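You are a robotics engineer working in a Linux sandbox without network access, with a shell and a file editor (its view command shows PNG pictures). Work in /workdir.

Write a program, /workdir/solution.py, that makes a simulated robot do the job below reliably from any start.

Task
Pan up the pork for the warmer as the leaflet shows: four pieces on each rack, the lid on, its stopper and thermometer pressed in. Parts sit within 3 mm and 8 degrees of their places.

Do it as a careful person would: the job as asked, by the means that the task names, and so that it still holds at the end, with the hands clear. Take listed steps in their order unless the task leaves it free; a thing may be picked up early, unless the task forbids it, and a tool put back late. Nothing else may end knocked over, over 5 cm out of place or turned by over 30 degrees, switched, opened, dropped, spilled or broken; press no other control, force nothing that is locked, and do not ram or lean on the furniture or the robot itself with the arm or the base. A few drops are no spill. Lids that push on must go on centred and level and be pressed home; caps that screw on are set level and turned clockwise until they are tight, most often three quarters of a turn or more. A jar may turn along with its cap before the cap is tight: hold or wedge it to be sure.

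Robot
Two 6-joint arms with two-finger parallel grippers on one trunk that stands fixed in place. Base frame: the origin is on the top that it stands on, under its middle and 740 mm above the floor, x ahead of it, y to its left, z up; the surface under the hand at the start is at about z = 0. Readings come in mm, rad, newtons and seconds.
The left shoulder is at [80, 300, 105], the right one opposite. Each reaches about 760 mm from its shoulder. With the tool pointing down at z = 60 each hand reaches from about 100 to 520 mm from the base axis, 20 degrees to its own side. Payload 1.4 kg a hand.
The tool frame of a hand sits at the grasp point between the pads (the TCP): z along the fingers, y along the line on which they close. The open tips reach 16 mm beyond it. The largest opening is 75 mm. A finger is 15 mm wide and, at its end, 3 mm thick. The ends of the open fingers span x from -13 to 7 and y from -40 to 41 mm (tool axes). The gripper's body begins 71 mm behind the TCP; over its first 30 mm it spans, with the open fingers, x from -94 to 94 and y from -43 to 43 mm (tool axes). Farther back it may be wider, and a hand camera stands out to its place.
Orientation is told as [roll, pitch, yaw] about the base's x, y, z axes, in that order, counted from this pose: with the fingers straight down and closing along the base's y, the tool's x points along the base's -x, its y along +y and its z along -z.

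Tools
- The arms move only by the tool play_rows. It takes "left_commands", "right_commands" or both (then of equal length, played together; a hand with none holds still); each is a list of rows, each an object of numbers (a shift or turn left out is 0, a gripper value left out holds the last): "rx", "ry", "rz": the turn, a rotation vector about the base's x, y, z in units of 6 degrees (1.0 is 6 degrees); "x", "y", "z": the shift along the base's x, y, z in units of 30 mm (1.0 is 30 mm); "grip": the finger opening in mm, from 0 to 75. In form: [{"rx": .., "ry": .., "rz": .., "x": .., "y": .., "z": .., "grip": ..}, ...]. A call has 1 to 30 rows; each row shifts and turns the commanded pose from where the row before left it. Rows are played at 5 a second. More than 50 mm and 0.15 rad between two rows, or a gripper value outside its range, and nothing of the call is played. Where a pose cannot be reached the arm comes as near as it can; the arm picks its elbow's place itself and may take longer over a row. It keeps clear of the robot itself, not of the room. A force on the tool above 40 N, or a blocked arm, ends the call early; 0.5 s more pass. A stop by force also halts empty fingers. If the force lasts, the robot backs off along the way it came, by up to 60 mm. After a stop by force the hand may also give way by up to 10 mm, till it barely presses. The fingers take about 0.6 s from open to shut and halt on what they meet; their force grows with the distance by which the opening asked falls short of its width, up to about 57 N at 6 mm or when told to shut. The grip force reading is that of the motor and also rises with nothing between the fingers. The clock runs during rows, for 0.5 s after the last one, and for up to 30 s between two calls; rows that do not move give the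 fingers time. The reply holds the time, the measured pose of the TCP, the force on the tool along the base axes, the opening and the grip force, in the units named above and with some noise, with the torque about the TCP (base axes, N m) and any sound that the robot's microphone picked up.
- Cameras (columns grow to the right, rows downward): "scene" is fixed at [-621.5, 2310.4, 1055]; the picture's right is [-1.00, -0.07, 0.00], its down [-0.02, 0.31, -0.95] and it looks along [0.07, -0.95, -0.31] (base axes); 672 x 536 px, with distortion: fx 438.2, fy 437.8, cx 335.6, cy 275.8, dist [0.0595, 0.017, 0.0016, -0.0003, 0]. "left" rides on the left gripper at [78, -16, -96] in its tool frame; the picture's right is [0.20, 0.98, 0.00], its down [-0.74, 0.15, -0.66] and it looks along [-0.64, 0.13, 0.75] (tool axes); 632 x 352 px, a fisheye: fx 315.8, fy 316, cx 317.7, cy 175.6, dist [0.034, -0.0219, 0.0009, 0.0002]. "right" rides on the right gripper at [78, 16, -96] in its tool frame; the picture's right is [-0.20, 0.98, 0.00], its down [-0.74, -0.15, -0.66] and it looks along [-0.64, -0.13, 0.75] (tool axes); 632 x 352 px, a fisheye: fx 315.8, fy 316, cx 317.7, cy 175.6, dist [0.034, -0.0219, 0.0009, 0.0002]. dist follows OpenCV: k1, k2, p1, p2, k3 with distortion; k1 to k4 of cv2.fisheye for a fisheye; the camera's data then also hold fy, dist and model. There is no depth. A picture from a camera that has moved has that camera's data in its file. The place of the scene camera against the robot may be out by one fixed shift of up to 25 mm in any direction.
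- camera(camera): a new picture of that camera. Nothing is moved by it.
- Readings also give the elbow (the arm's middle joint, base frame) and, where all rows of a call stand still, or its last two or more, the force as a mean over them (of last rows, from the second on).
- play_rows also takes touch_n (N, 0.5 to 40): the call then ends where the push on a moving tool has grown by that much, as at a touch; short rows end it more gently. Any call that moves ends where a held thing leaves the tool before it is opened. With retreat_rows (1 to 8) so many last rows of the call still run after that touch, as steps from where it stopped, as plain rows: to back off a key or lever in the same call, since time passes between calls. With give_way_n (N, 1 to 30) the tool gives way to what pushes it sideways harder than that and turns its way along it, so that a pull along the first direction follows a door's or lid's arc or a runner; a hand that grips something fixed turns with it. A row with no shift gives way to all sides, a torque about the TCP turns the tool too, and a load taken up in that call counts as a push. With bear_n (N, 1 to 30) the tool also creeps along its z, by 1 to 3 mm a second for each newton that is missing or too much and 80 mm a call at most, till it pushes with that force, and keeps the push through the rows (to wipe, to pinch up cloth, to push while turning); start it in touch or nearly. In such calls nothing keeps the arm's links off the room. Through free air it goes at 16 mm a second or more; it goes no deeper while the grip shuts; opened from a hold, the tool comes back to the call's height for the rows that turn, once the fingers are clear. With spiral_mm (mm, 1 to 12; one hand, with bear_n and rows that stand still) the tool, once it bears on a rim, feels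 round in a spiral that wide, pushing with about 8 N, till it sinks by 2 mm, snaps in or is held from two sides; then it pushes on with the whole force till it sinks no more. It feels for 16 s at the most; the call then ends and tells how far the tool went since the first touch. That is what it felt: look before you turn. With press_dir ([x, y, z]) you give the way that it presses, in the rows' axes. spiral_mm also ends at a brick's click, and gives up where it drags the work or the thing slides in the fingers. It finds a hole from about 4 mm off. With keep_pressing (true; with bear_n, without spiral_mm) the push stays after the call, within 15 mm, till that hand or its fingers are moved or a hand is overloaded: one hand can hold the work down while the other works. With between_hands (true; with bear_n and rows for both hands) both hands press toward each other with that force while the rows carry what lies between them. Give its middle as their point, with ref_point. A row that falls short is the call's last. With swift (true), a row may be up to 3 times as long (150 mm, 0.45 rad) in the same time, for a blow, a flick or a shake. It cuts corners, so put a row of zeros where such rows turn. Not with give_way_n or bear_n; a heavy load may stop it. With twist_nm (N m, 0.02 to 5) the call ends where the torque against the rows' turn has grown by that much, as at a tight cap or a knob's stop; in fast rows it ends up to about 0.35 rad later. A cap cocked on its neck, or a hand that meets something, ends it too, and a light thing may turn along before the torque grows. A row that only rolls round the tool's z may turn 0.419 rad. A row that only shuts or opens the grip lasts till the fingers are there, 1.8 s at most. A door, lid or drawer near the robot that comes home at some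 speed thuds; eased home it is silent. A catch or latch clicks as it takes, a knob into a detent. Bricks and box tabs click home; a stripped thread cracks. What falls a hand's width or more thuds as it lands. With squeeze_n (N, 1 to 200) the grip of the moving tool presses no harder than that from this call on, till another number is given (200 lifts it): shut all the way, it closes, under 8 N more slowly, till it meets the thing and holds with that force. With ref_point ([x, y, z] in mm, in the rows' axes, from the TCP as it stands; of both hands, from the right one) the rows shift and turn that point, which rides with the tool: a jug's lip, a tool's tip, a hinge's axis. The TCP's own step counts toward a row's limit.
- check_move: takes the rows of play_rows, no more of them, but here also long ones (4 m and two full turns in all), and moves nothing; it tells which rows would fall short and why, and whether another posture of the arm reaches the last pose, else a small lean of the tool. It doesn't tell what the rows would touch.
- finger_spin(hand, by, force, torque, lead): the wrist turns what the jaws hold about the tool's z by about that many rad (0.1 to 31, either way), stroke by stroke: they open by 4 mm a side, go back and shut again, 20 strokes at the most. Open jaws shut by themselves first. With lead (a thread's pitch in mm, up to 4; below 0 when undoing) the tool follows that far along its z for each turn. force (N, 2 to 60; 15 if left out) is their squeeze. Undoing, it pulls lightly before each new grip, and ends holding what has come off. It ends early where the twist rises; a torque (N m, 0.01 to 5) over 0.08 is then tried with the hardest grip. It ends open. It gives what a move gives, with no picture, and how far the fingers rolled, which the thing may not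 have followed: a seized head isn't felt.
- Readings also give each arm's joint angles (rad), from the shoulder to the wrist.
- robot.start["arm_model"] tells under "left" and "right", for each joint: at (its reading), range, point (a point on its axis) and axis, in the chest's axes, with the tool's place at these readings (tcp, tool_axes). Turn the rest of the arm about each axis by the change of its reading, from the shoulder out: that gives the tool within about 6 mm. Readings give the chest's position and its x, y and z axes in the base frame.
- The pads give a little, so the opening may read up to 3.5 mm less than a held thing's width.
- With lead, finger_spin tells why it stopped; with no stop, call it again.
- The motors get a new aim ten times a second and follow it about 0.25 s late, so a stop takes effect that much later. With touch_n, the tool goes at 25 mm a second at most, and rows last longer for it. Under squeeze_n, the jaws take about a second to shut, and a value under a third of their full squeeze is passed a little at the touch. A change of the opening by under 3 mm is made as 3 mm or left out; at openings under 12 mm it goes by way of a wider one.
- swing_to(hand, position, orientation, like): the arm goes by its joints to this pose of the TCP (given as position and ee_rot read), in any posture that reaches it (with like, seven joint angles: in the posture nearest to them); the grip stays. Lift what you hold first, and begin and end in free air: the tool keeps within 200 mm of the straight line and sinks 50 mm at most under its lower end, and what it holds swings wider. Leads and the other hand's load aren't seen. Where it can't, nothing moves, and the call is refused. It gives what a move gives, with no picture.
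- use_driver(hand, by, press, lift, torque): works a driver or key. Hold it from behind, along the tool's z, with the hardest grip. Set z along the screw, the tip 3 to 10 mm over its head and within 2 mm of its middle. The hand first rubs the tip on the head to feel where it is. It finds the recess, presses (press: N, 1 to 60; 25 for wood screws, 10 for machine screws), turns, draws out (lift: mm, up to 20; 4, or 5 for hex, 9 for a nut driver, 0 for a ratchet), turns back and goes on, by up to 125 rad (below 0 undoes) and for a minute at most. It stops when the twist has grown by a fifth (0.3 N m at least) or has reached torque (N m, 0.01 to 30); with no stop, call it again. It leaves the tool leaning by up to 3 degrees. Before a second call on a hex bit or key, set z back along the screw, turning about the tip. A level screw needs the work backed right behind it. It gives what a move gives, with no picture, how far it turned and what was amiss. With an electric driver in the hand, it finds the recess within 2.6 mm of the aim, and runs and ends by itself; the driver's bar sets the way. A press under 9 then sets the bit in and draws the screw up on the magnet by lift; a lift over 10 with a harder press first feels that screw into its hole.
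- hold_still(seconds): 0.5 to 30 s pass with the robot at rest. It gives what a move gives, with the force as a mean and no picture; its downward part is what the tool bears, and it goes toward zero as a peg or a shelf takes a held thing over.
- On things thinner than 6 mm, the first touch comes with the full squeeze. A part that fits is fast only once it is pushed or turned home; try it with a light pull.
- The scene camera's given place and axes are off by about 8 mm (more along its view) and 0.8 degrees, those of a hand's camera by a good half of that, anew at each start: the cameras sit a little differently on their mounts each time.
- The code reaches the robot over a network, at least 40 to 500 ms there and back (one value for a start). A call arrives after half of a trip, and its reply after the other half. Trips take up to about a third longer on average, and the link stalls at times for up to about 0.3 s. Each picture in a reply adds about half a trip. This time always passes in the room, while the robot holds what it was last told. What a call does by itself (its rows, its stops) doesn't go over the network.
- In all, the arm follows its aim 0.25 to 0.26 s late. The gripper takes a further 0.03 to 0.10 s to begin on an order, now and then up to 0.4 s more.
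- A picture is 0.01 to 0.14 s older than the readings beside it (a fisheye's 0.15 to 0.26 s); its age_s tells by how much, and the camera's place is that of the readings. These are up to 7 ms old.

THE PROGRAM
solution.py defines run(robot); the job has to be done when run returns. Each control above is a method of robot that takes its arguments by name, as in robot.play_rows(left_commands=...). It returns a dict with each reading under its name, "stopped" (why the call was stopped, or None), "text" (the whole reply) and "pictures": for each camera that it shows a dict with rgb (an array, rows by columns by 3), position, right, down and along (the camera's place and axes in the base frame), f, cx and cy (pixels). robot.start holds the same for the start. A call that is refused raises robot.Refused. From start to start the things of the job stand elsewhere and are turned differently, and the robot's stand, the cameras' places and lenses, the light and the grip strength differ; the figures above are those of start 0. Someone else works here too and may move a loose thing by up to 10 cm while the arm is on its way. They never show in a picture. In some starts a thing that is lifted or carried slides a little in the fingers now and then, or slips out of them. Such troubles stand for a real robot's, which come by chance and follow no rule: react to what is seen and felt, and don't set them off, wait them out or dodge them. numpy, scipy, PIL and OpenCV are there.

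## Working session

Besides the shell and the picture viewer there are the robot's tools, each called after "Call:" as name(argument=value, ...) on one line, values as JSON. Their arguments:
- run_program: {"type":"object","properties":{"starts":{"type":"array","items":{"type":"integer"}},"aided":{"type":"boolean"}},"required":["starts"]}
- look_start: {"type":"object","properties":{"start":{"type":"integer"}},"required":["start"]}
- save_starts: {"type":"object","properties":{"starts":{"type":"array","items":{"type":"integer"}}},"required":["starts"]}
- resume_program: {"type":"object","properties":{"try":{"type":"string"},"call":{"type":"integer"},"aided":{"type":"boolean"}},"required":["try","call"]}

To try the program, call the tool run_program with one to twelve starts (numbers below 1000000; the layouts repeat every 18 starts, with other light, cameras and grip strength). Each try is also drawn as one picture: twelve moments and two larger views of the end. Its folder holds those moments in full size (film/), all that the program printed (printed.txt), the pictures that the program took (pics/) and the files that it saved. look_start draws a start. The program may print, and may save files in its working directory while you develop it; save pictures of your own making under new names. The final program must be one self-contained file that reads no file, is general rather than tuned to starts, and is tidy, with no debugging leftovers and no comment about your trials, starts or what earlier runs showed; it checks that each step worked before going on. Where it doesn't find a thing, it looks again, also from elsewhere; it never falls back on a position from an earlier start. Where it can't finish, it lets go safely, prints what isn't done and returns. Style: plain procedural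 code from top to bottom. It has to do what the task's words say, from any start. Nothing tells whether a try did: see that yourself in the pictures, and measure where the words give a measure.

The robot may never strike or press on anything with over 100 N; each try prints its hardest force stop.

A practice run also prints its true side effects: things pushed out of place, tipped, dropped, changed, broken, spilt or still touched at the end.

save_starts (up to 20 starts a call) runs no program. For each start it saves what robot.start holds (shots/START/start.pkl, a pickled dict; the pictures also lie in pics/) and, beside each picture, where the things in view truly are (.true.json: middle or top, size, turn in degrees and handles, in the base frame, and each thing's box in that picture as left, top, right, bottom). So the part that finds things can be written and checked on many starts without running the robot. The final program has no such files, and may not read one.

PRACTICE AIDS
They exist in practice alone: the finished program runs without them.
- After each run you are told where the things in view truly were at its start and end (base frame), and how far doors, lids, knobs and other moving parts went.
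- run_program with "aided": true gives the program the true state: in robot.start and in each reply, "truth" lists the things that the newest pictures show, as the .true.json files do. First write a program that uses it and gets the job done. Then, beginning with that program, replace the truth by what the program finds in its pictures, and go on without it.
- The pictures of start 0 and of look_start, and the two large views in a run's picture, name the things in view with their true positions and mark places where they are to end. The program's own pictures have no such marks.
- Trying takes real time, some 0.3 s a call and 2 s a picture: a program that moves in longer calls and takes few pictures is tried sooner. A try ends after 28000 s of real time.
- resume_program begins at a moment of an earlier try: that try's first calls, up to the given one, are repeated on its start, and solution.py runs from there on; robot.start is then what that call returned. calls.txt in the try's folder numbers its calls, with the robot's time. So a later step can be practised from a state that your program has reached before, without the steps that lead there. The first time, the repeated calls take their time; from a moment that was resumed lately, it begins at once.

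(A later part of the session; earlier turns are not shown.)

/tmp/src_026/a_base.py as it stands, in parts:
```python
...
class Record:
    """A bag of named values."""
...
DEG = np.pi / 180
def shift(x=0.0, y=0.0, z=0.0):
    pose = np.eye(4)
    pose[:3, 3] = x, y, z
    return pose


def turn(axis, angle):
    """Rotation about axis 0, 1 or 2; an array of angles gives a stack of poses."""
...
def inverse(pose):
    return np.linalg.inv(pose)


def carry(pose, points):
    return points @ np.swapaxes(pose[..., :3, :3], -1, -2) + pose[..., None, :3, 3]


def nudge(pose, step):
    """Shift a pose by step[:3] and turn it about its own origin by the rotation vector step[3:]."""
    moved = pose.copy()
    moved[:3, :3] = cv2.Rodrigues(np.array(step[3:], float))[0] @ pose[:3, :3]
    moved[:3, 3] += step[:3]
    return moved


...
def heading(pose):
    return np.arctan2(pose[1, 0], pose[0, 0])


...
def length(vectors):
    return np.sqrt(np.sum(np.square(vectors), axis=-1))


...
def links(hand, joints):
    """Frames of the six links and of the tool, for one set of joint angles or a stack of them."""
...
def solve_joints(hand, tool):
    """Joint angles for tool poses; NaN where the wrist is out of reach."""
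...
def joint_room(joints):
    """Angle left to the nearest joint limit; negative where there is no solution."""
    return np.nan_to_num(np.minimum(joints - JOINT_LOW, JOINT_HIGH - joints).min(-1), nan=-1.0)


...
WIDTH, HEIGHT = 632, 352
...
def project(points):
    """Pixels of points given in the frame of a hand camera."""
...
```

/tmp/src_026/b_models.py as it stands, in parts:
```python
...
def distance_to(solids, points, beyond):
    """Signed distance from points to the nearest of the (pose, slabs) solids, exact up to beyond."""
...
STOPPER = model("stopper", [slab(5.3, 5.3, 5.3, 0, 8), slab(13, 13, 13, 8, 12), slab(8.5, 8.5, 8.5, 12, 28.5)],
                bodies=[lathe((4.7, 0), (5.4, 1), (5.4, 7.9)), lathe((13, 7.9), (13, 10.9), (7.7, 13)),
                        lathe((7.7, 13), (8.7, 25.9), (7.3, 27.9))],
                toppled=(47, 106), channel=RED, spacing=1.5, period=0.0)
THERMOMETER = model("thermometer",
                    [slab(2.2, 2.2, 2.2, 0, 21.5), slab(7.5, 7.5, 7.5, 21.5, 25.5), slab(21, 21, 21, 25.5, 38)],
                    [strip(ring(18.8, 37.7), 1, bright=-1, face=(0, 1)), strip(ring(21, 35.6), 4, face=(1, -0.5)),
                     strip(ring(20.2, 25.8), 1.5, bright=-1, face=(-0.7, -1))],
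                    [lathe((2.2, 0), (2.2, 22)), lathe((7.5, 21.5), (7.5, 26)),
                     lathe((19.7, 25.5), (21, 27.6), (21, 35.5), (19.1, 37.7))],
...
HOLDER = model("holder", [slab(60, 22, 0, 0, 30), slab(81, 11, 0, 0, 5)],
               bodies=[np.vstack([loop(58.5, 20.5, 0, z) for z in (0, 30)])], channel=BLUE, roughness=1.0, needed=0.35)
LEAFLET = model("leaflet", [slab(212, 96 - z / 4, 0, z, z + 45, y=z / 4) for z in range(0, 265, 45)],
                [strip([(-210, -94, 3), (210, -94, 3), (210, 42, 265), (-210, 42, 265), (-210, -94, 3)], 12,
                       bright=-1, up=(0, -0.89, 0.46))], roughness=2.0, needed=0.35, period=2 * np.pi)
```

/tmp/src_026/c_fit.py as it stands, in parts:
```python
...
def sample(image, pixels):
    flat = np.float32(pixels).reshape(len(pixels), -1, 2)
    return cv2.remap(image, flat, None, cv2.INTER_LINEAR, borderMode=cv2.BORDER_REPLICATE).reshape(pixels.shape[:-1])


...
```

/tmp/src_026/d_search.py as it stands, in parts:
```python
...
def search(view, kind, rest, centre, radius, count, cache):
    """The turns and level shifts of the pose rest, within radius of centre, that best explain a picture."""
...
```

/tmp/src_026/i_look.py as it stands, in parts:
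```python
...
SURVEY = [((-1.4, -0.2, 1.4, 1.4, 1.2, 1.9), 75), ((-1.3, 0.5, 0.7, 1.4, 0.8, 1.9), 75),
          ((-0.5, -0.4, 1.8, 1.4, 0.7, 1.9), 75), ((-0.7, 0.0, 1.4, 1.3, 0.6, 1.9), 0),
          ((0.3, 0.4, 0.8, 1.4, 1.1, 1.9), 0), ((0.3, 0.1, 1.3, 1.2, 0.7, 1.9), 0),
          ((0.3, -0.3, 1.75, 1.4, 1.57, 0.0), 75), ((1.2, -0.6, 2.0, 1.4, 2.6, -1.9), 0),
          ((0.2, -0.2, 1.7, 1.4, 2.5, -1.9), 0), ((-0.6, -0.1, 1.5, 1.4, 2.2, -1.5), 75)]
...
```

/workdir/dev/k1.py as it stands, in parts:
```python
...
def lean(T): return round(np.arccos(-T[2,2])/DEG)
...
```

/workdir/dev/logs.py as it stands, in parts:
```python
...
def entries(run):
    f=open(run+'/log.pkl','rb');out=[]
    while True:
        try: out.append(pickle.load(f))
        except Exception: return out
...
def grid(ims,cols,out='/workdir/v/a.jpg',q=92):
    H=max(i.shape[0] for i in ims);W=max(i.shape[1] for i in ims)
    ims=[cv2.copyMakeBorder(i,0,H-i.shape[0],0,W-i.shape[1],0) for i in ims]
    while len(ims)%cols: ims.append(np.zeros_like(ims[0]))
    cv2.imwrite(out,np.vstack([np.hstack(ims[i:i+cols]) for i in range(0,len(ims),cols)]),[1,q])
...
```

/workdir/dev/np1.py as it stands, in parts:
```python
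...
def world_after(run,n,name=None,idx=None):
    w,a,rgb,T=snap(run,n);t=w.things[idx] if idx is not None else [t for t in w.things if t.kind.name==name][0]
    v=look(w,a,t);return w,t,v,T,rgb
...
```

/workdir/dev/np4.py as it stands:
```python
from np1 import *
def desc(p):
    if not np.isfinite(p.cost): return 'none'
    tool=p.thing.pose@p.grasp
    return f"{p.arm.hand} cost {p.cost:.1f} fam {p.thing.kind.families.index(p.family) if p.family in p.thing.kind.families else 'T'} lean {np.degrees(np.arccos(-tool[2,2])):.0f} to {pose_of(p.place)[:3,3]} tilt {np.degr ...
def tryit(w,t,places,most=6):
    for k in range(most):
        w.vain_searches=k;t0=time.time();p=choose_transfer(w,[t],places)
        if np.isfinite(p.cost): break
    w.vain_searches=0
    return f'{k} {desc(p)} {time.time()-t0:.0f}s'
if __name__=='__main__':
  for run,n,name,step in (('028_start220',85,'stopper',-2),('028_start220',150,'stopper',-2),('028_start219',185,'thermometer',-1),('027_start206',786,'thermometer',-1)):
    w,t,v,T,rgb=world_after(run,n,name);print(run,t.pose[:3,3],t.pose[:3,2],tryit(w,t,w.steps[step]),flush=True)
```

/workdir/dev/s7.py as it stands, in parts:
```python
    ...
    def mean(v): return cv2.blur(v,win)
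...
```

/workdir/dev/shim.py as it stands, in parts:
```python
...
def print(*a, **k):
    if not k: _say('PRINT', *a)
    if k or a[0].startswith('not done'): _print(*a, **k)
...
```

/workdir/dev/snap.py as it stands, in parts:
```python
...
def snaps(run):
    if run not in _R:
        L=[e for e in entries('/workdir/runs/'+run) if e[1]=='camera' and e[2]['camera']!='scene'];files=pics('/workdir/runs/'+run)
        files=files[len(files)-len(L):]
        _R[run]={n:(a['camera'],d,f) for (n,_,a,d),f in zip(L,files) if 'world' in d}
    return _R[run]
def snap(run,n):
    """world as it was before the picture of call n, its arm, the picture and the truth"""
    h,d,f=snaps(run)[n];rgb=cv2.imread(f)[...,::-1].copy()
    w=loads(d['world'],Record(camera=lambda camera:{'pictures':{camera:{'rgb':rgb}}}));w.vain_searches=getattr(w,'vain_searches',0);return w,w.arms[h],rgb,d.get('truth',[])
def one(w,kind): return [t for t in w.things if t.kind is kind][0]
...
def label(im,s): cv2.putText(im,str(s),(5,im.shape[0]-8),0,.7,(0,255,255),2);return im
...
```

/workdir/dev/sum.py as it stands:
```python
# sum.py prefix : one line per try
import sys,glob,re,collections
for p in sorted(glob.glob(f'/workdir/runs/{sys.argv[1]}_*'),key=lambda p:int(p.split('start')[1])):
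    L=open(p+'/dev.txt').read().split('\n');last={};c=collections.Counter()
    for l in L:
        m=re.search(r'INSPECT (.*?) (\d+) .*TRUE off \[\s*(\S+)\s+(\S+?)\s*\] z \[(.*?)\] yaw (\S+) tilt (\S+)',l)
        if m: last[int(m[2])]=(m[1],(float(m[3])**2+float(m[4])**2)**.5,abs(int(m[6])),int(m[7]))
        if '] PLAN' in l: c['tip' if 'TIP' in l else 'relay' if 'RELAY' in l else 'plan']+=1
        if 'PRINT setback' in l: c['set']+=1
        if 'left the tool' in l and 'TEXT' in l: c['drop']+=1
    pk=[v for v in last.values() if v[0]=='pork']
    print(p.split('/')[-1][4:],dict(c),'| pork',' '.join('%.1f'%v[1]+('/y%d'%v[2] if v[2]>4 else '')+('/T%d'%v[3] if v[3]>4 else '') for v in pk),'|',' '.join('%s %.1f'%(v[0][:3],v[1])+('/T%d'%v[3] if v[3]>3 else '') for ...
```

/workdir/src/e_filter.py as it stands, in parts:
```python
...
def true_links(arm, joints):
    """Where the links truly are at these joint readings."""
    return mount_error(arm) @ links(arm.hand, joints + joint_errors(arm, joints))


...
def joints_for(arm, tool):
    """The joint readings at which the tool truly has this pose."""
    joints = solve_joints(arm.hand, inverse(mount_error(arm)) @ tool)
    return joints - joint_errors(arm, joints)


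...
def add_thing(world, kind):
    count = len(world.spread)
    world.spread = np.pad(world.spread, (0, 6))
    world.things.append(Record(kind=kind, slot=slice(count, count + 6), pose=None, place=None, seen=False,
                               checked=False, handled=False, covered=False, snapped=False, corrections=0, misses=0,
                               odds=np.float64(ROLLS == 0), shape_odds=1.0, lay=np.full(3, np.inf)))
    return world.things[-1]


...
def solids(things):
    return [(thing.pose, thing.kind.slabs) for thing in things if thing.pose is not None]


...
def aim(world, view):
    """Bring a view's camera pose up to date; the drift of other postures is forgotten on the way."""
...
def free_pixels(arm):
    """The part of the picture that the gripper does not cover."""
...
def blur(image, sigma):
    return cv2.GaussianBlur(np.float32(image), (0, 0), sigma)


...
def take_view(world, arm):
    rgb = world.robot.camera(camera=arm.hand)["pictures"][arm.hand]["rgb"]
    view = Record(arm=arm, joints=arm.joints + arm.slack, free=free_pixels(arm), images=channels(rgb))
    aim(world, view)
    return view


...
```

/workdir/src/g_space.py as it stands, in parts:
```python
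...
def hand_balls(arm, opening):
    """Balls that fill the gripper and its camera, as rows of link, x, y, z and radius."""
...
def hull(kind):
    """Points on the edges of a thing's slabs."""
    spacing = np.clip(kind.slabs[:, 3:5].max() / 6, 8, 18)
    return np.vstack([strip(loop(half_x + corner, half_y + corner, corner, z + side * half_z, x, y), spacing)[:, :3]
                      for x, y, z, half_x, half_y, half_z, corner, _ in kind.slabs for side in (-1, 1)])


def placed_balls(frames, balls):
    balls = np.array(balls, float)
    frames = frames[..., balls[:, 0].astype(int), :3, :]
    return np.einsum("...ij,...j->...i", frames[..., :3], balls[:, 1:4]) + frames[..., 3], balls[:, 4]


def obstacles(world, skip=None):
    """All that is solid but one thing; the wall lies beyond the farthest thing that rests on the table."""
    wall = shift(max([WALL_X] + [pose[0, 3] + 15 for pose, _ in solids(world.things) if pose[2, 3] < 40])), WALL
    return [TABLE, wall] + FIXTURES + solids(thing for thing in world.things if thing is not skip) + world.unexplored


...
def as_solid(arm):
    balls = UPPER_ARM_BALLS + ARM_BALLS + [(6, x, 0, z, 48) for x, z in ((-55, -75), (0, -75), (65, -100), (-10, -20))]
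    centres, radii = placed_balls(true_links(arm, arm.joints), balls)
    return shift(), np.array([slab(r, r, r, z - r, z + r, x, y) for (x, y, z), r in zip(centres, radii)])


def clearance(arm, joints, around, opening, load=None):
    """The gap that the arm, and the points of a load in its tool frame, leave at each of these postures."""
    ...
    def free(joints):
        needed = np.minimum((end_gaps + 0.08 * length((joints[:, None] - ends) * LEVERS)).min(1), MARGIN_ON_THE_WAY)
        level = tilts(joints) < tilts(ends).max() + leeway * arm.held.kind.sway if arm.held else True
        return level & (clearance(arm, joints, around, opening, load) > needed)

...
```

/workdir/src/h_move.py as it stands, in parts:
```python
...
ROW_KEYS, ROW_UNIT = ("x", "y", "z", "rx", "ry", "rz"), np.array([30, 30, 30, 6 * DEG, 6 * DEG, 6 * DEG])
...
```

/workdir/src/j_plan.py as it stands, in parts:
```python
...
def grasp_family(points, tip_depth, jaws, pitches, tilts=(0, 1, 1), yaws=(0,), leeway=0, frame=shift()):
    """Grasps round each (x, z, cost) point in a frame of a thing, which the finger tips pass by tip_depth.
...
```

```bash
cd /workdir; OMP_NUM_THREADS=1 python3 dev/sum.py 031 | cut -c1-260; grep -E "PLAN|PLACED|PRINT|TEXT|FOLLOW|INSPECT|REST|CLEARING|DROP|END|grip \(" runs/031_start226/dev.txt | cut -c1-200 | tail -42 | head -28; grep -B12 -A8 -i "stopped in.*force\|force on" runs/031_start229/dev.txt | cut -c1-240 | head -60
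```

```text
start221 {'plan': 24, 'relay': 2} | pork 1.0 0.8 0.2 0.5 1.1 0.8 0.6 1.3 | low 1.0 tal 1.0 lid 2.2 sto 0.6 the 0.6 | 770 1289s]  1440 s, cpu 135 s
start222 {'plan': 20, 'relay': 4, 'tip': 3} | pork 0.9 0.4 0.3 0.6 1.4 1.4 2.6 1.8 | low 1.0 tal 2.2 lid 2.2 sto 0.3 the 1.0 | 836 1317s]  1499 s, cpu 152 s
start223 {'plan': 20, 'relay': 8, 'tip': 1, 'drop': 3, 'set': 3} | pork 1.4 0.9 1.1 0.9 0.5 1.2 1.3 0.5 | low 1.0 tal 0.0 lid 1.4 sto 0.8 the 1.6 | 808 1620s]  1712 s, cpu 239 s
start224 {'plan': 19, 'relay': 6, 'set': 1} | pork 0.9 0.2 1.8 0.8 0.5 1.0 0.9 0.3 | low 0.0 tal 0.0 lid 1.0 sto 0.8 the 0.6 | 758 1491s]  1548 s, cpu 165 s
start225 {'relay': 2, 'plan': 20, 'drop': 1, 'set': 4, 'tip': 4} | pork 1.2 0.5 0.1 2.2 1.0 1.1 1.0 1.8 | low 1.4 tal 2.0 lid 2.2 sto 0.5 the 0.5 | 789 1290s]  1457 s, cpu 148 s
start226 {'plan': 17, 'relay': 5, 'tip': 2} | pork 0.6 0.8 0.2 1.2 1.1 1.0 1.8 0.5 | low 0.0 tal 1.0 lid 1.0 | 725 1339s]  1476 s, cpu 181 s
start227 {'plan': 20, 'relay': 2} | pork 0.4 0.8 1.0 0.7 1.4 1.2 1.4 0.4 | low 0.0 tal 1.0 lid 1.4 sto 0.4 the 0.5 | 712 1295s]  1434 s, cpu 127 s
start228 {'plan': 22, 'relay': 6, 'tip': 6} | pork 1.1 0.7 0.8 1.4 0.9 0.9 1.2 0.8 | low 0.0 tal 0.0 lid 3.0 sto 1.9 the 1.0 | 1032 1590s]  1700 s, cpu 180 s
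start229 {'plan': 21, 'relay': 2, 'set': 1} | pork 1.4 2.0 1.2 0.3 0.6 1.8 1.3 1.7 | low 1.0 tal 1.0 lid 3.1 sto 0.5 the 0.5 | 762 1244s]  1464 s, cpu 154 s
start230 {'plan': 24, 'relay': 3} | pork 0.8 0.8 0.2 1.5 0.9 0.8 0.1 1.3 | low 1.0 tal 0.0 lid 2.8 sto 0.5 the 1.0 | 829 1337s]  1514 s, cpu 136 s
start231 {'plan': 15, 'relay': 3} | pork 0.8 0.2 1.0 0.8 1.7 1.4 1.1 0.3 | low 1.0 tal 0.0 lid 1.4 sto 0.5 the 0.5 | 582 980s]  1115 s, cpu 120 s
start232 {'plan': 16, 'relay': 4, 'tip': 2} | pork 1.6 1.3 1.2 0.8 1.3 0.3 0.4 0.3 | low 1.0 tal 0.0 lid 1.0 sto 0.9 the 0.9 | 686 1226s]  1360 s, cpu 125 s
[649 1164s] PLACED pork [0.4 0.1 0. ] TRUE off [0.4 1.3] z [65.0, 105.0] yaw 0 tilt 0
[653 1171s] INSPECT pork 10 err [ 1.7 -0.2  0.1] yaw -0.3 tilt 0/0 => err [ 0.1 -1.1  0.1] yaw -0.3 tilt 0/0 [1.9 0.1 0.3] TRUE off [0.1 1.6] z [65.0, 105.0] yaw 1 tilt 0
[653 1171s] PLAN left pork 10 [231. 216.  65.] -> [232. 217.  65.]  cost 1.6 lean 20 tilt -0 true 0 cpu 140
[658 1180s]   grip (0, 25) 41.2 23.0
[668 1192s]   grip (56,) 56.1 0.0
[671 1196s] PLACED pork [0.2 0.  0.1] TRUE off [1.  0.6] z [65.0, 105.0] yaw 1 tilt 0
[675 1203s] INSPECT pork 10 err [ 0.2 -0.7  0.1] yaw -0.2 tilt 0/0 => err [0.8 0.  0.1] yaw -0.2 tilt 0/0 [0.9 0.1 0.1] TRUE off [1.  0.1] z [65.0, 105.0] yaw 0 tilt 0
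[679 1208s] INSPECT pork 14 err [-0.2  0.1  0.1] yaw 0.8 tilt 0/0 => err [-1.2 -1.2  0.1] yaw 0.8 tilt 0/0 [1.1 0.2 0.2] TRUE off [0.4 0.3] z [65.0, 105.0] yaw -1 tilt 0
[681 1219s] INSPECT lid 4 err [ 1.5 -0.1 -0.2] yaw 0.4 tilt 0/0 => err [ 1.5 -0.1 -0.2] yaw 0.4 tilt 0/0
[681 1219s] PLAN left lid 4 [552. 112.   1.] -> [235. 177.  55.]  cost 2.4 lean 36 tilt 7 true 0 cpu 164
[690 1252s]   grip (0, 200) 11.5 60.0
[705 1276s]   grip (44,) 44.5 0.1
[708 1280s] PLACED lid [1.4 0.8 0.4] TRUE off [-1.  0.] z [55.0, 168.0] yaw 0 tilt 0
[714 1298s] INSPECT lid 4 err [-0.1  1.2 -0.2] yaw -0.3 tilt 1/0 => err [-0.3  1.1 -0.1] yaw 0.0 tilt 0/0 [0.9 0.9 0.6] TRUE off [-1.  0.] z [55.0, 168.0] yaw 0 tilt 0
[718 1305s]   FOLLOW stopper 15 False [0. 0. 0.] err [-72.   -7.7   1.4] yaw -0.0 tilt 1/70
[718 1305s]   REST stopper err [-71.8  -7.6   1.4] yaw -0.0 tilt 1/70
[718 1305s] INSPECT stopper 15 err [3.4 1.1 0.5] yaw -0.0 tilt 1/0 => err [-71.8  -7.6   1.4] yaw -0.0 tilt 1/70
[718 1305s] PLAN right stopper 15 [ 625. -111.    1.] -> [231. 250. 126.]  cost 4.2 lean 45 tilt 0 true 0 cpu 168
[720 1312s]   FOLLOW stopper 15 True [90.7  7.9  6.2] err [-1.3  0.6  3.6] yaw -0.0 tilt 55/105
[722 1322s]   FOLLOW stopper 15 True [-21.2  -0.    9.3] err [ 0.7 -5.   1.2] yaw -0.0 tilt 104/105
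[724 1326s]   REST stopper err [ 0.9 -5.4 -0. ] yaw -0.0 tilt 104/105
[724 1326s] INSPECT stopper 15 err [-1.3  0.6  3.6] yaw -0.0 tilt 55/105 => err [ 0.9 -5.4 -0. ] yaw -0.0 tilt 104/105
[724 1326s] CLEARING stopper 0
[724 1326s] CLEARING stopper 0
[724 1326s] CLEARING stopper 0
[724 1326s] CLEARING stopper 0
[724 1326s] CLEARING stopper 0
[724 1326s] CLEARING stopper 0
[674 1092s]   look lid!:0.2/0.33/9 | None
[677 1096s]   settle 3  [-1.4 -1.5  7.7] [-0.6  0.1  0.5] 0.1 deg [0.4, 0.2, 0.2]
[683 1104s]   TEXT None | ['heard: snap'] [[0.2, 1.1, 17.6]]
[684 1106s] PRESS True calls 6 from z 133.5 moved [-1.8 -2.6 -9. ]
[685 1107s]   grip (31,) 31.1 0.1
[688 1111s]   look lid:0.2/0.44/7 sto:0.4/0.93/1 | stopper True err [-0.6 -1.3  1.3] yaw -0.0 tilt 0/0
[688 1111s] PLACED stopper [1.4 0.3 0.1] TRUE off [0.5 0.2] z [125.0, 154.0] yaw 19 tilt 0
[690 1116s]   look lid:0.8/0.66/4 sto:1.0/0.97/1 | lid True err [ 1.3 -0.6 -0.3] yaw -0.4 tilt 0/0
[692 1119s]   look gra:0.2/0.48/2 lid:0.7/0.65/3 sto:0.8/0.94/1 | lid True err [ 1.3 -0.3  0.1] yaw -0.4 tilt 0/0
[692 1119s] INSPECT lid 4 err [ 0.7 -0.6 -0.3] yaw -0.3 tilt 0/0 => err [ 1.3 -0.3  0.1] yaw -0.4 tilt 0/0 [1.6 1.3 0.5] TRUE off [-2.  0.] z [55.0, 168.0] yaw 1 tilt 0
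[695 1127s]   look lid:0.3/0.75/5 sto:1.0/0.97/4 | stopper True err [-0.5 -1.5  1.3] yaw -0.0 tilt 0/0
[695 1127s] INSPECT stopper 15 err [-0.4 -0.6  1.4] yaw -0.0 tilt 0/0 => err [-0.5 -1.5  1.3] yaw -0.0 tilt 0/0 [0.9 0.6 0.3] TRUE off [0.5 0.1] z [125.0, 154.0] yaw 19 tilt 0
[697 1135s]   TEXT stopped in row 23 (right hand): the force on the tool passed its limit at 40 N (the readings are from after the stop); the commanded pose is now the measured one | ['stops so far: 1, the hardest at 40 N'] [[-0.8, -0.5, -0
[697 1135s] PRINT setback: the right arm was stopped: stopped in row 23 (right hand): the force on the tool passed its limit at 40 N (the readings are from after the stop); the commanded pose is now the measured one
[699 1137s]   look the:1.0/0.51/7 | thermometer True err [-0.  -1.5  1.4] yaw -0.0 tilt 6/0
[701 1140s]   look the:1.0/0.41/5 | thermometer True err [-0.6 -1.3  1.5] yaw -0.0 tilt 6/0
[701 1140s]   REST thermometer err [-0.1 -1.1  1.4] yaw -0.0 tilt 5/0
[701 1140s] INSPECT thermometer 16 err [-1.6 -1.3  1.7] yaw -0.0 tilt 6/0 => err [-0.1 -1.1  1.4] yaw -0.0 tilt 5/0
[701 1140s] PLAN right thermometer 16 [650. -15.   1.] -> [268.  98. 112.]  cost 2.5 lean 52 tilt -2 true 0 cpu 152
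[703 1149s]   look the:1.0/0.48/10 hol:0.2/0.92/6 | thermometer True err [ 0.  -1.1  1.4] yaw -0.0 tilt 4/0
[706 1153s]   look the:1.0/0.45/27 | None
[707 1155s]   settle 1  [0.3 2.8 0.2] [-0.7 -0.8  0. ] 0.4 deg [-1.1, -0.5, 0.4]
```

```bash
cd /workdir; cat dev/logs.py | head -30; cat > dev/fs.py <<'EOF'
from snap import *
np.set_printoptions(precision=2,suppress=True,linewidth=220)
run='031_start229'
E={e[0]:e for e in entries('/workdir/runs/'+run)}
for n in (695,696,697,698):
    _,name,a,d=E[n];print(n,name,{k:(len(v) if isinstance(v,list) else v) for k,v in a.items()})
    if 'right_position' in d: print('  ',d['right_position'],d['right_joint angles'],d['right_elbow'],d['left_position'],d['left_joint angles'],d['right_wrist_force'])
print(E[697][3]['text'])
w,arm,rgb,T=snap(run,695);arm=w.arms['right'];w.arms['left'].joints=np.delete(E[696][3]['left_joint angles'],2)
rows=E[697][2]['right_commands'];tool=links('right',arm.joints)[6]
around=obstacles(w)+[as_solid(w.arms['left'])]
for i,r in enumerate(rows):
    tool=nudge(tool,np.array([r[k] for k in ROW_KEYS])*ROW_UNIT);J=solve_joints('right',tool)
    g=[clearance(arm,J[None],[s],arm.opening)[0] for s in around]
    print(i+1,tool[:3,3].round(),J,'gap %.0f'%min(g),int(np.argmin(g)),'room %.2f'%joint_room(J))
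print([t.kind.name for t in w.things])
EOF
OMP_NUM_THREADS=1 python3 dev/fs.py
```

```text
import pickle,glob,numpy as np,cv2,os,json
np.set_printoptions(precision=2,suppress=True,linewidth=200)
def entries(run):
    f=open(run+'/log.pkl','rb');out=[]
    while True:
        try: out.append(pickle.load(f))
        except Exception: return out
def shots(run):
    """camera shots of a logged run: dicts with hand, joints, opening, rgb, truth"""
    out=[];L=entries(run);files=pics(run);k=0
    for n,name,args,d in L:
        if 'left_position' in d: prev=d
        if name=='camera':
            h=args['camera']
            if h=='scene': continue
            out.append(dict(hand=h,joints=np.delete(prev[h+'_joint angles'],2),opening=prev[h+'_grip_width'],rgb=cv2.imread(files[k])[...,::-1].copy(),truth=d.get('truth',[]),n=n,file=files[k],prev=prev));k+=1
    return out
def truth(run):
    """union of all true things seen early in the run"""
    T=[]
    for n,name,args,d in entries(run):
        for t in d.get('truth',[]):
            if not any(t['name']==u['name'] and (t['name']!='pork piece' or np.hypot(*(np.array(t['centre'][:2])-u['centre'][:2]))<25) for u in T): T.append(t)
    return T
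def grid(ims,cols,out='/workdir/v/a.jpg',q=92):
    H=max(i.shape[0] for i in ims);W=max(i.shape[1] for i in ims)
    ims=[cv2.copyMakeBorder(i,0,H-i.shape[0],0,W-i.shape[1],0) for i in ims]
    while len(ims)%cols: ims.append(np.zeros_like(ims[0]))
    cv2.imwrite(out,np.vstack([np.hstack(ims[i:i+cols]) for i in range(0,len(ims),cols)]),[1,q])
def pics(run): return sorted((f for f in glob.glob(run+'/pics/*t.png') if '/000_' not in f),key=lambda f:int(os.path.basename(f).split('_')[0]))
695 camera {'camera': 'left'}
696 play_rows {'left_commands': 10}
   [125.5, -525.4, 273.1] [-1.295, -0.295, 0.0, 1.497, 1.405, 1.56, 0.0] [44.0, -245.0, 358.0] [123.4, 523.5, 268.8] [-1.295, -0.304, 0.0, 1.517, 1.401, 1.571, 0.005] [0.8, 0.2, -1.0]
697 play_rows {'right_commands': 24}
   [726.5, -140.3, 117.5] [0.143, 0.892, 0.0, 1.119, 0.054, 1.447, 1.751] [283.0, -267.9, 271.0] [124.4, 523.5, 269.2] [-1.292, -0.304, 0.0, 1.518, 1.401, 1.571, 0.007] [-0.8, -0.5, -0.6]
698 play_rows {'right_commands': 4}
   [712.5, -85.0, 152.6] [0.267, 0.899, 0.0, 0.878, 0.387, 1.616, 1.852] [278.9, -240.1, 269.2] [123.9, 523.7, 269.2] [-1.293, -0.304, 0.0, 1.517, 1.401, 1.571, 0.007] [-0.6, -1.1, -0.8]
clock: 1135.3
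left_position: [124.4, 523.5, 269.2]
left_ee_rot: [-0.005, -0.527, 1.3]
left_wrist_force: [0.8, -0.1, -1.3]
left_ft_torque: [-0.02, 0.0, -0.02]
left_grip_width: 43.6
left_grip_force: 0.0
left_joint angles: [-1.292, -0.304, 0.0, 1.518, 1.401, 1.571, 0.007]
left_elbow: [43.8, 242.9, 356.9]
right_position: [726.5, -140.3, 117.5]
right_ee_rot: [1.068, 0.216, -1.407]
right_wrist_force: [-0.8, -0.5, -0.6]
right_ft_torque: [0.03, -0.03, 0.02]
right_grip_width: 31.1
right_grip_force: 0.1
right_joint angles: [0.143, 0.892, 0.0, 1.119, 0.054, 1.447, 1.751]
right_elbow: [283.0, -267.9, 271.0]
right joints allow a turn about the tool's z of: [0.175, -3.84]
chest position: [-0.0, -0.0, 104.9]
chest axes: [[1.0, 0.0001, 0.0], [-0.0001, 1.0, 0.0], [0.0, 0.0, 1.0]]
stops so far: 1, the hardest at 40 N
stopped in row 23 (right hand): the force on the tool passed its limit at 40 N (the readings are from after the stop); the commanded pose is now the measured one
1 [ 144. -533.  269.] [-1.25 -0.26  1.49  1.38  1.55  0.04] gap 21 0 room 0.16
2 [ 183. -545.  259.] [-1.15 -0.18  1.47  1.33  1.52  0.11] gap 21 0 room 0.21
3 [ 223. -550.  249.] [-1.06 -0.11  1.46  1.28  1.49  0.18] gap 21 0 room 0.26
4 [ 262. -550.  238.] [-0.98 -0.03  1.44  1.23  1.47  0.24] gap 21 0 room 0.31
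5 [ 302. -545.  225.] [-0.89  0.04  1.43  1.18  1.44  0.31] gap 21 0 room 0.35
6 [ 339. -534.  212.] [-0.81  0.1   1.42  1.14  1.42  0.37] gap 21 0 room 0.40
7 [ 375. -520.  198.] [-0.73  0.17  1.4   1.09  1.39  0.43] gap 21 0 room 0.44
8 [ 409. -501.  184.] [-0.65  0.23  1.39  1.05  1.37  0.49] gap 21 0 room 0.49
9 [ 425. -490.  176.] [-0.62  0.26  1.38  1.03  1.36  0.52] gap 21 0 room 0.51
10 [ 446. -484.  173.] [-0.58  0.29  1.37  0.98  1.36  0.58] gap 21 0 room 0.56
11 [ 487. -468.  166.] [-0.51  0.36  1.34  0.89  1.37  0.69] gap 21 0 room 0.65
12 [ 527. -449.  159.] [-0.44  0.42  1.32  0.8   1.38  0.81] gap 21 0 room 0.74
13 [ 564. -424.  153.] [-0.37  0.47  1.29  0.71  1.39  0.92] gap 21 0 room 0.83
14 [ 598. -396.  146.] [-0.3   0.53  1.27  0.62  1.39  1.03] gap 21 0 room 0.87
15 [ 628. -365.  141.] [-0.23  0.59  1.24  0.53  1.4   1.14] gap 21 0 room 0.84
16 [ 656. -330.  135.] [-0.16  0.65  1.22  0.44  1.41  1.25] gap 21 0 room 0.81
17 [ 679. -292.  130.] [-0.1   0.7   1.19  0.36  1.42  1.35] gap 21 0 room 0.70
18 [ 699. -253.  125.] [-0.03  0.76  1.17  0.27  1.43  1.46] gap 21 0 room 0.60
19 [ 714. -211.  121.] [0.03 0.82 1.15 0.19 1.43 1.57] gap 21 0 room 0.49
20 [ 724. -168.  116.] [0.1  0.87 1.12 0.1  1.44 1.67] gap 21 0 room 0.39
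21 [ 730. -124.  112.] [0.17 0.93 1.1  0.02 1.45 1.78] gap 20 1 room 0.28
22 [731. -80. 107.] [ 0.23  0.98  1.07 -0.07  1.46  1.89] gap 19 1 room 0.17
23 [730. -58. 105.] [ 0.26  1.01  1.06 -0.11  1.46  1.94] gap 20 1 room 0.12
24 [730. -58. 105.] [ 0.26  1.01  1.06 -0.11  1.46  1.94] gap 20 1 room 0.12
['pan', 'grate', 'low rack', 'tall rack', 'lid', 'holder', 'leaflet', 'pork', 'pork', 'pork', 'pork', 'pork', 'pork', 'pork', 'pork', 'stopper', 'thermometer']
```

```bash
cd /workdir; cat > dev/wl.py <<'EOF'
from snap import *
import sys
run=sys.argv[1];ims=[]
for n in sys.argv[2:]:
    w,arm,rgb,T=snap(run,int(n));v=take_view(w,arm)
    im=cv2.resize((255*(rgb[...,::-1]/255)**.6).astype(np.uint8),None,fx=1.5,fy=1.5,interpolation=cv2.INTER_CUBIC)
    for x,c in ((728,(255,0,0)),(768,(0,255,0)),(808,(0,0,255))):
        P=carry(inverse(v.camera),np.array([(x,y,0) for y in range(-700,700,20)]))
        for u in project(P[P[:,2]>10]): cv2.circle(im,tuple((u*1.5).astype(int).tolist()),2,c,-1)
    ims.append(label(im,n))
grid(ims,2)
EOF
OMP_NUM_THREADS=1 python3 dev/wl.py 031_start229 699 701 703 706; ls runs/031_start229/film runs/031_start229/pics | head -30
```

```text
runs/031_start229/film:
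00_0s.png
01_37s.png
02_74s.png
03_147s.png
04_209s.png
05_293s.png
06_409s.png
07_563s.png
08_777s.png
09_908s.png
10_1070s.png
11_1244s.png

runs/031_start229/pics:
000_left.json
000_left.png
000_right.json
000_right.png
000_scene.json
000_scene.png
004_right.json
004_right.png
006_right.json
006_right.png
009_right.json
009_right.png
011_right.json
011_right.png
013_right.json
```

View /workdir/v/a.jpg

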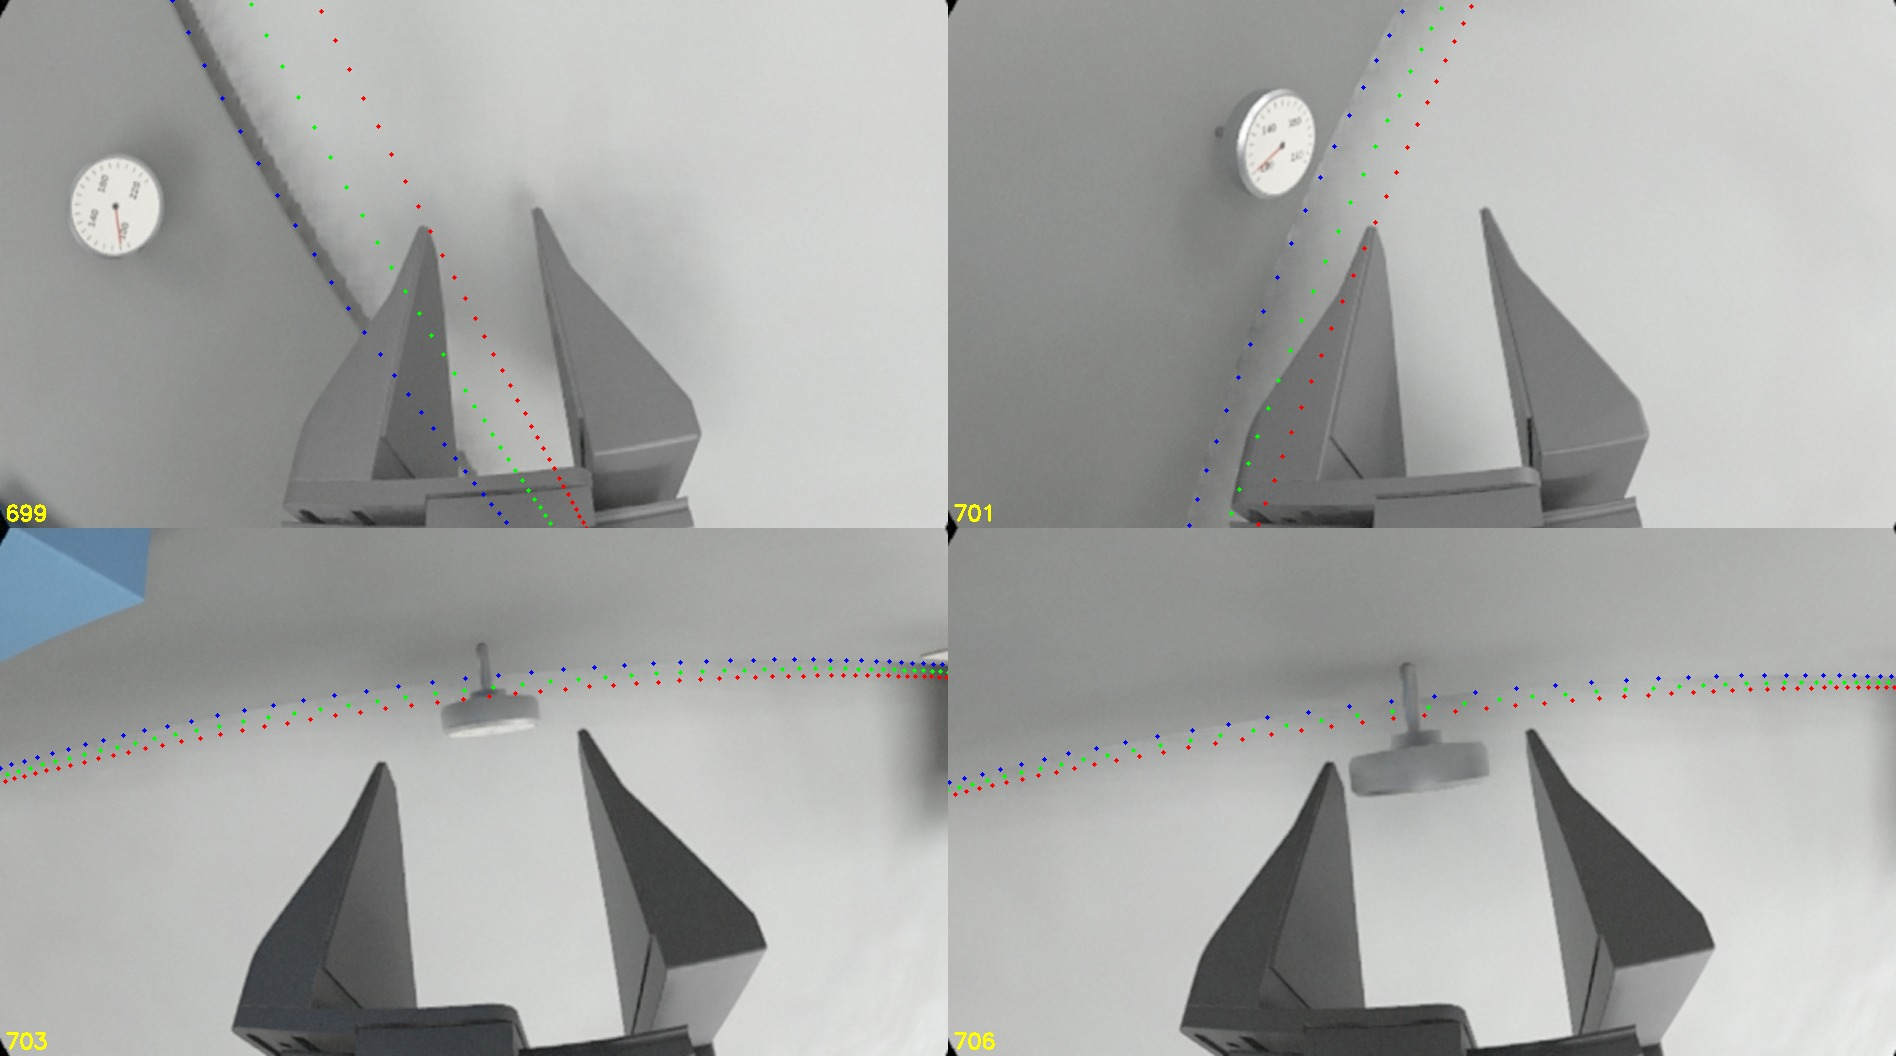

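```bash
cd /workdir; sed -n '/^HOLDER/,$p' src/b_models.py; cat > dev/wl2.py <<'EOF'
from snap import *
import glob,re
np.set_printoptions(precision=0,suppress=True,linewidth=220)
done={}
for d in sorted(glob.glob('/workdir/runs/031*')+glob.glob('/workdir/runs/028*'),reverse=True):
    run=d.split('/')[-1];lay=int(run.split('start')[1])%18
    if lay in done: continue
    done[lay]=run
for lay in sorted(done):
    run=done[lay];S=snaps(run);ns=sorted(S);xs=np.arange(660,880,2.0);acc=np.zeros(len(xs));cnt=np.zeros(len(xs))
    for n in ns[::max(len(ns)//45,1)]:
        w,arm,rgb,T=snap(run,n);v=Record(arm=arm,joints=arm.joints+arm.slack,free=free_pixels(arm));aim(w,v)
        g=np.log(blur(rgb.mean(2),1)+12);ys=np.arange(-400,400,10.)
        P=np.stack(np.broadcast_arrays(xs[:,None],ys,0.),-1);C=carry(inverse(v.camera),P);U=project(C)
        ok=(C[...,2]>20)&(U[...,0]>2)&(U[...,0]<WIDTH-3)&(U[...,1]>2)&(U[...,1]<HEIGHT-3)&(length(C)<450)
        ok&=v.free[np.clip(U[...,1],0,HEIGHT-1).astype(int),np.clip(U[...,0],0,WIDTH-1).astype(int)]
        val=sample(g,U);dv=np.clip(np.roll(val,-1,0)-np.roll(val,1,0),-.1,.1);ok[0]=ok[-1]=False
        acc+=(dv*ok).sum(1);cnt+=ok.sum(1)
    prof=acc/(cnt+20);h=one(w,HOLDER);l=one(w,LEAFLET);G=w.gauge
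    print(lay,run,'edge',xs[prof.argmax()],'%.3f'%prof.max(),'neg',xs[prof.argmin()],'%.3f'%prof.min(),'holder',h.pose[:2,3],round(heading(h.pose)/DEG),'true',(G@h.pose)[:2,3],'leaflet max',carry(l.pose,hull(LEAFLET))[:,0].max().round(),'edge-holder',xs[prof.argmax()]-h.pose[0,3].round(),flush=True)
EOF
OMP_NUM_THREADS=1 python3 dev/wl2.py
```

```text
HOLDER = model("holder", [slab(60, 22, 0, 0, 30), slab(81, 11, 0, 0, 5)],
               bodies=[np.vstack([loop(58.5, 20.5, 0, z) for z in (0, 30)])], channel=BLUE, roughness=1.0, needed=0.35)
LEAFLET = model("leaflet", [slab(212, 96 - z / 4, 0, z, z + 45, y=z / 4) for z in range(0, 265, 45)],
                [strip([(-210, -94, 3), (210, -94, 3), (210, 42, 265), (-210, 42, 265), (-210, -94, 3)], 12,
                       bright=-1, up=(0, -0.89, 0.46))], roughness=2.0, needed=0.35, period=2 * np.pi)


0 028_start216 edge 760.0 0.041 neg 664.0 -0.001 holder [515. -33.] 90 true [536. -38.] leaflet max 730.0 edge-holder 245.0
1 028_start217 edge 778.0 0.034 neg 746.0 -0.001 holder [535. -41.] 90 true [538. -39.] leaflet max 730.0 edge-holder 243.0
2 028_start218 edge 728.0 0.044 neg 660.0 0.000 holder [482. -38.] 90 true [490. -40.] leaflet max 684.0 edge-holder 246.0
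3 028_start219 edge 782.0 0.039 neg 726.0 -0.006 holder [538. -33.] 90 true [536. -41.] leaflet max 766.0 edge-holder 244.0
4 028_start220 edge 790.0 0.037 neg 728.0 -0.003 holder [531. -39.] 90 true [539. -38.] leaflet max 757.0 edge-holder 259.0
5 031_start221 edge 792.0 0.041 neg 698.0 -0.003 holder [544. -41.] 90 true [537. -40.] leaflet max 768.0 edge-holder 248.0
6 031_start222 edge 776.0 0.037 neg 694.0 -0.005 holder [536. -33.] 90 true [537. -41.] leaflet max 746.0 edge-holder 240.0
7 031_start223 edge 780.0 0.036 neg 660.0 0.000 holder [537. -37.] 90 true [537. -41.] leaflet max 754.0 edge-holder 243.0
8 031_start224 edge 786.0 0.030 neg 726.0 -0.002 holder [531. -45.] 90 true [538. -40.] leaflet max 753.0 edge-holder 255.0
9 031_start225 edge 782.0 0.025 neg 670.0 -0.000 holder [ 539. -237.] 90 true [ 537. -238.] leaflet max 766.0 edge-holder 243.0
10 031_start226 edge 774.0 0.049 neg 766.0 -0.003 holder [ 531. -135.] 90 true [ 540. -139.] leaflet max 730.0 edge-holder 243.0
11 031_start227 edge 828.0 0.018 neg 774.0 -0.012 holder [ 542. -335.] 90 true [ 537. -341.] leaflet max 752.0 edge-holder 286.0
12 031_start228 edge 782.0 0.035 neg 664.0 -0.002 holder [539. -32.] 90 true [537. -40.] leaflet max 759.0 edge-holder 243.0
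13 031_start229 edge 726.0 0.024 neg 712.0 -0.003 holder [ 483. -133.] 90 true [ 488. -142.] leaflet max 683.0 edge-holder 243.0
14 031_start230 edge 734.0 0.026 neg 666.0 -0.001 holder [493. -95.] 90 true [489. -90.] leaflet max 697.0 edge-holder 241.0
15 031_start231 edge 782.0 0.029 neg 742.0 -0.007 holder [537. -38.] 89 true [537. -40.] leaflet max 765.0 edge-holder 245.0
16 031_start232 edge 776.0 0.032 neg 760.0 -0.002 holder [531. -34.] 90 true [537. -40.] leaflet max 734.0 edge-holder 245.0
17 028_start215 edge 780.0 0.027 neg 738.0 -0.003 holder [ 533. -238.] 90 true [ 536. -242.] leaflet max 735.0 edge-holder 247.0
```

```bash
cd /workdir; grep -n "world.table\|\.holder\|HOLDER\|^WANTED\|^SMALL" src/*.py; sed -n '/^JOINT_LOW/,/^def links/p' src/a_base.py; grep -n "UPPER_ARM\b.*=\|TCP_FROM_WRIST.* = " src/a_base.py; cat > dev/np5.py <<'EOF'
from np4 import *
w,t,v,T,rgb=world_after('031_start226',724,'stopper');print(t.pose)
arm=w.arms['right']
for p,o in SURVEY:
    c,r=placed_balls(true_links(arm,np.array(p)),hand_balls(arm,75));print(round((c[:,0]+r).max()),end=' ')
print()
F=list(STOPPER.families)+[grasp_family([(0, 0, 12)], 7, (40, 26), (180, 6, 60),(24,8,10),leeway=2,frame=shift(z=9.5)),
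 grasp_family([(0, 0, 12)], 6, (42, 28), (180, 6, 60),(24,8,10),yaws=[0,180],leeway=2,frame=shift(z=14)@turn(0,np.pi/2))]
for i,f in enumerate(F):
    turns=t.kind.turns if i<5 else t.kind.turns[:1]
    tools=(t.pose@turns[:,None]@f.poses).reshape(-1,4,4);lean=np.degrees(np.arccos(-tools[...,2,2]));J=joints_for(arm,tools);room=joint_room(J)
    ok=room>0.01
    if not ok.any(): print(i,'none');continue
    gap=clearance(arm,J[ok],obstacles(w,t),f.opening);k=np.argsort(-gap)[:4]
    print(i,'reach',ok.sum(),'lean',lean[ok].min().round(),[(round(gap[j],1),round(lean[ok][j]),round(np.degrees(np.arcsin(tools[ok][j][2,1]))),round(tools[ok][j][2,0],1),round(room[ok][j],2)) for j in k])
EOF
OMP_NUM_THREADS=1 python3 dev/np5.py | sed 's/np.float64//g'
```

```text
src/b_models.py:156:HOLDER = model("holder", [slab(60, 22, 0, 0, 30), slab(81, 11, 0, 0, 5)],
src/f_find.py:3:WANTED = [PAN, GRATE, LOW_RACK, TALL_RACK, LID, HOLDER, LEAFLET] + [PORK] * 8 + [STOPPER, THERMOMETER]
src/f_find.py:4:SMALL = ("pork", "stopper", "thermometer")
src/f_find.py:101:    others = solids(other for other in world.things if other is not thing and other.kind is not HOLDER)
src/i_look.py:21:    world.table = np.array([(0, sides.min()), (WALL_X - 20, sides.max())])
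src/j_plan.py:181:        on_table = np.all((footprint[:, :2] > world.table[0]) & (footprint[:, :2] < world.table[1]))
JOINT_LOW = np.array([-2.583, -1.536, 0.40, -1.536, 0.25, -2.059])
JOINT_HIGH = np.array([3.019, 2.059, 3.054, 1.536, 2.89, 2.059])
UPPER_ARM, FOREARM, ELBOW_BEND = 264.0, np.hypot(60, 245), np.arctan2(60, 245)
TCP_FROM_WRIST = np.array([44.0, 0.0, 166.3])
FINGERS_DOWN = turn(1, np.pi)


def mount(hand):
    return shift(60, 300 * SIDE[hand], 105)


def links(hand, joints):
94:UPPER_ARM, FOREARM, ELBOW_BEND = 264.0, np.hypot(60, 245), np.arctan2(60, 245)
95:TCP_FROM_WRIST = np.array([44.0, 0.0, 166.3])
[[  -0.2    0.2    1.   695.5]
 [   1.     0.     0.2 -102.8]
 [  -0.     1.    -0.2   15.5]
 [   0.     0.     0.     1. ]]
270 346 361 451 510 442 342 298 384 334 
0 none
1 none
2 none
3 reach 88 lean 46.0 [((-5.7), 51, 29, (-0.6), (0.42)), ((-5.9), 54, 39, (-0.5), (0.52)), ((-6.0), 48, 19, (-0.7), (0.32)), ((-6.1), 46, 10, (-0.7), (0.21))]
4 reach 2326 lean 42.0 [((0.9), 48, 15, (-0.7), (0.34)), ((0.0), 48, -15, (-0.7), (0.35)), ((-0.5), 49, 20, (-0.7), (0.38)), ((-1.5), 47, 23, (-0.6), (0.39))]
5 none
```

```bash
cd /workdir; cat > dev/np6.py <<'EOF'
from np4 import *
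w,t,v,T,rgb=world_after('031_start226',724,'stopper')
th=one(w,THERMOMETER);print(th.pose[:3,3],distance_to(solids([th]),carry(t.pose,hull(t.kind)),200).min(),one(w,HOLDER).pose[:3,3])
arm=w.arms['right'];f=STOPPER.families[3]
tools=(t.pose@t.kind.turns[:,None]@f.poses).reshape(-1,4,4);J=joints_for(arm,tools);ok=joint_room(J)>0.01
around=obstacles(w,t);G=np.array([clearance(arm,J[ok],[s],f.opening) for s in around]);k=np.argsort(-G.min(0))[:6]
for j in k: print(G[:,j].min().round(1),G[:,j].argmin(),G[0,j].round(1),G[-1,j].round(1),J[ok][j])
th.pose=shift(300,0);print(tryit(w,t,w.steps[-2]))
EOF
OMP_NUM_THREADS=1 python3 dev/np6.py; python3 - <<'EOF'
import re,glob,numpy as np
n=0
for f in sorted(glob.glob('/workdir/runs/0[23][0-9]*/dev.txt')):
    L=open(f).read().split('\n');held=None;handled=set();out=[]
    if not any('PLACED lid' in l for l in L): continue
    n+=1
    for l in L:
        m=re.search(r'PLAN \w+ (.*?) (\d+) \[',l)
        if m: held=m[2]
        if 'grip (0,' in l: handled.add(held)
        m=re.search(r'FOLLOW (.*?) (\d+) True \[(.*?)\].*tilt (\S+)',l)
        if m and m[2] not in handled:
            d=np.array(m[3].split(),float)
            if np.hypot(*d[:2])>35: out.append(f"{m[1]} {d[:2].round()} {m[4]}")
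    if out: print(f.split('/')[-2],out)
print(n)
EOF
```

```text
[ 612.4 -171.8    1.1] 86.81362221031013 [ 530.6 -134.8   -0.1]
-5.7 10 -3.5 15.1 [0.2 1.1 0.8 0.3 1.3 0.5]
-5.9 0 -5.9 6.3 [0.2 1.1 0.9 0.2 1.2 0.6]
-6.0 10 -0.7 19.4 [0.2 1.1 0.7 0.4 1.5 0.3]
-6.1 10 2.6 21.0 [0.3 1.2 0.6 0.5 1.6 0.2]
-6.5 10 6.1 21.0 [0.3 1.2 0.5 0.6 1.7 0.1]
-7.8 0 -7.8 10.9 [0.1 1.2 0.6 0.4 1.  0.7]
5 none 1s
021_start57 ['tall rack [31. 68.] 0/0']
021_start59 ['low rack [ 86. -47.] 0/0']
021_start60 ['tall rack [-56.  14.] 0/0']
021_start65 ['tall rack [-29. -53.] 0/0']
024_start78 ['low rack [-74.  41.] 0/0']
024_start79 ['low rack [82. 26.] 0/0']
024_start81 ['pan [ 78. -92.] 0/0', 'pan [-77.  92.] 0/0']
027_start104 ['lid [ 83. -27.] 0/0']
028_start211 ['thermometer [-22.  66.] 180/180']
028_start213 ['lid [ 76. -25.] 0/0']
028_start220 ['stopper [-3. 69.] 104/105']
031_start224 ['tall rack [-7. 96.] 0/0']
031_start226 ['stopper [91.  8.] 55/105']
031_start228 ['thermometer [55.  0.] 179/180']
031_start231 ['low rack [10. 83.] 0/0']
031_start232 ['tall rack [-71.  17.] 0/0']
74
```

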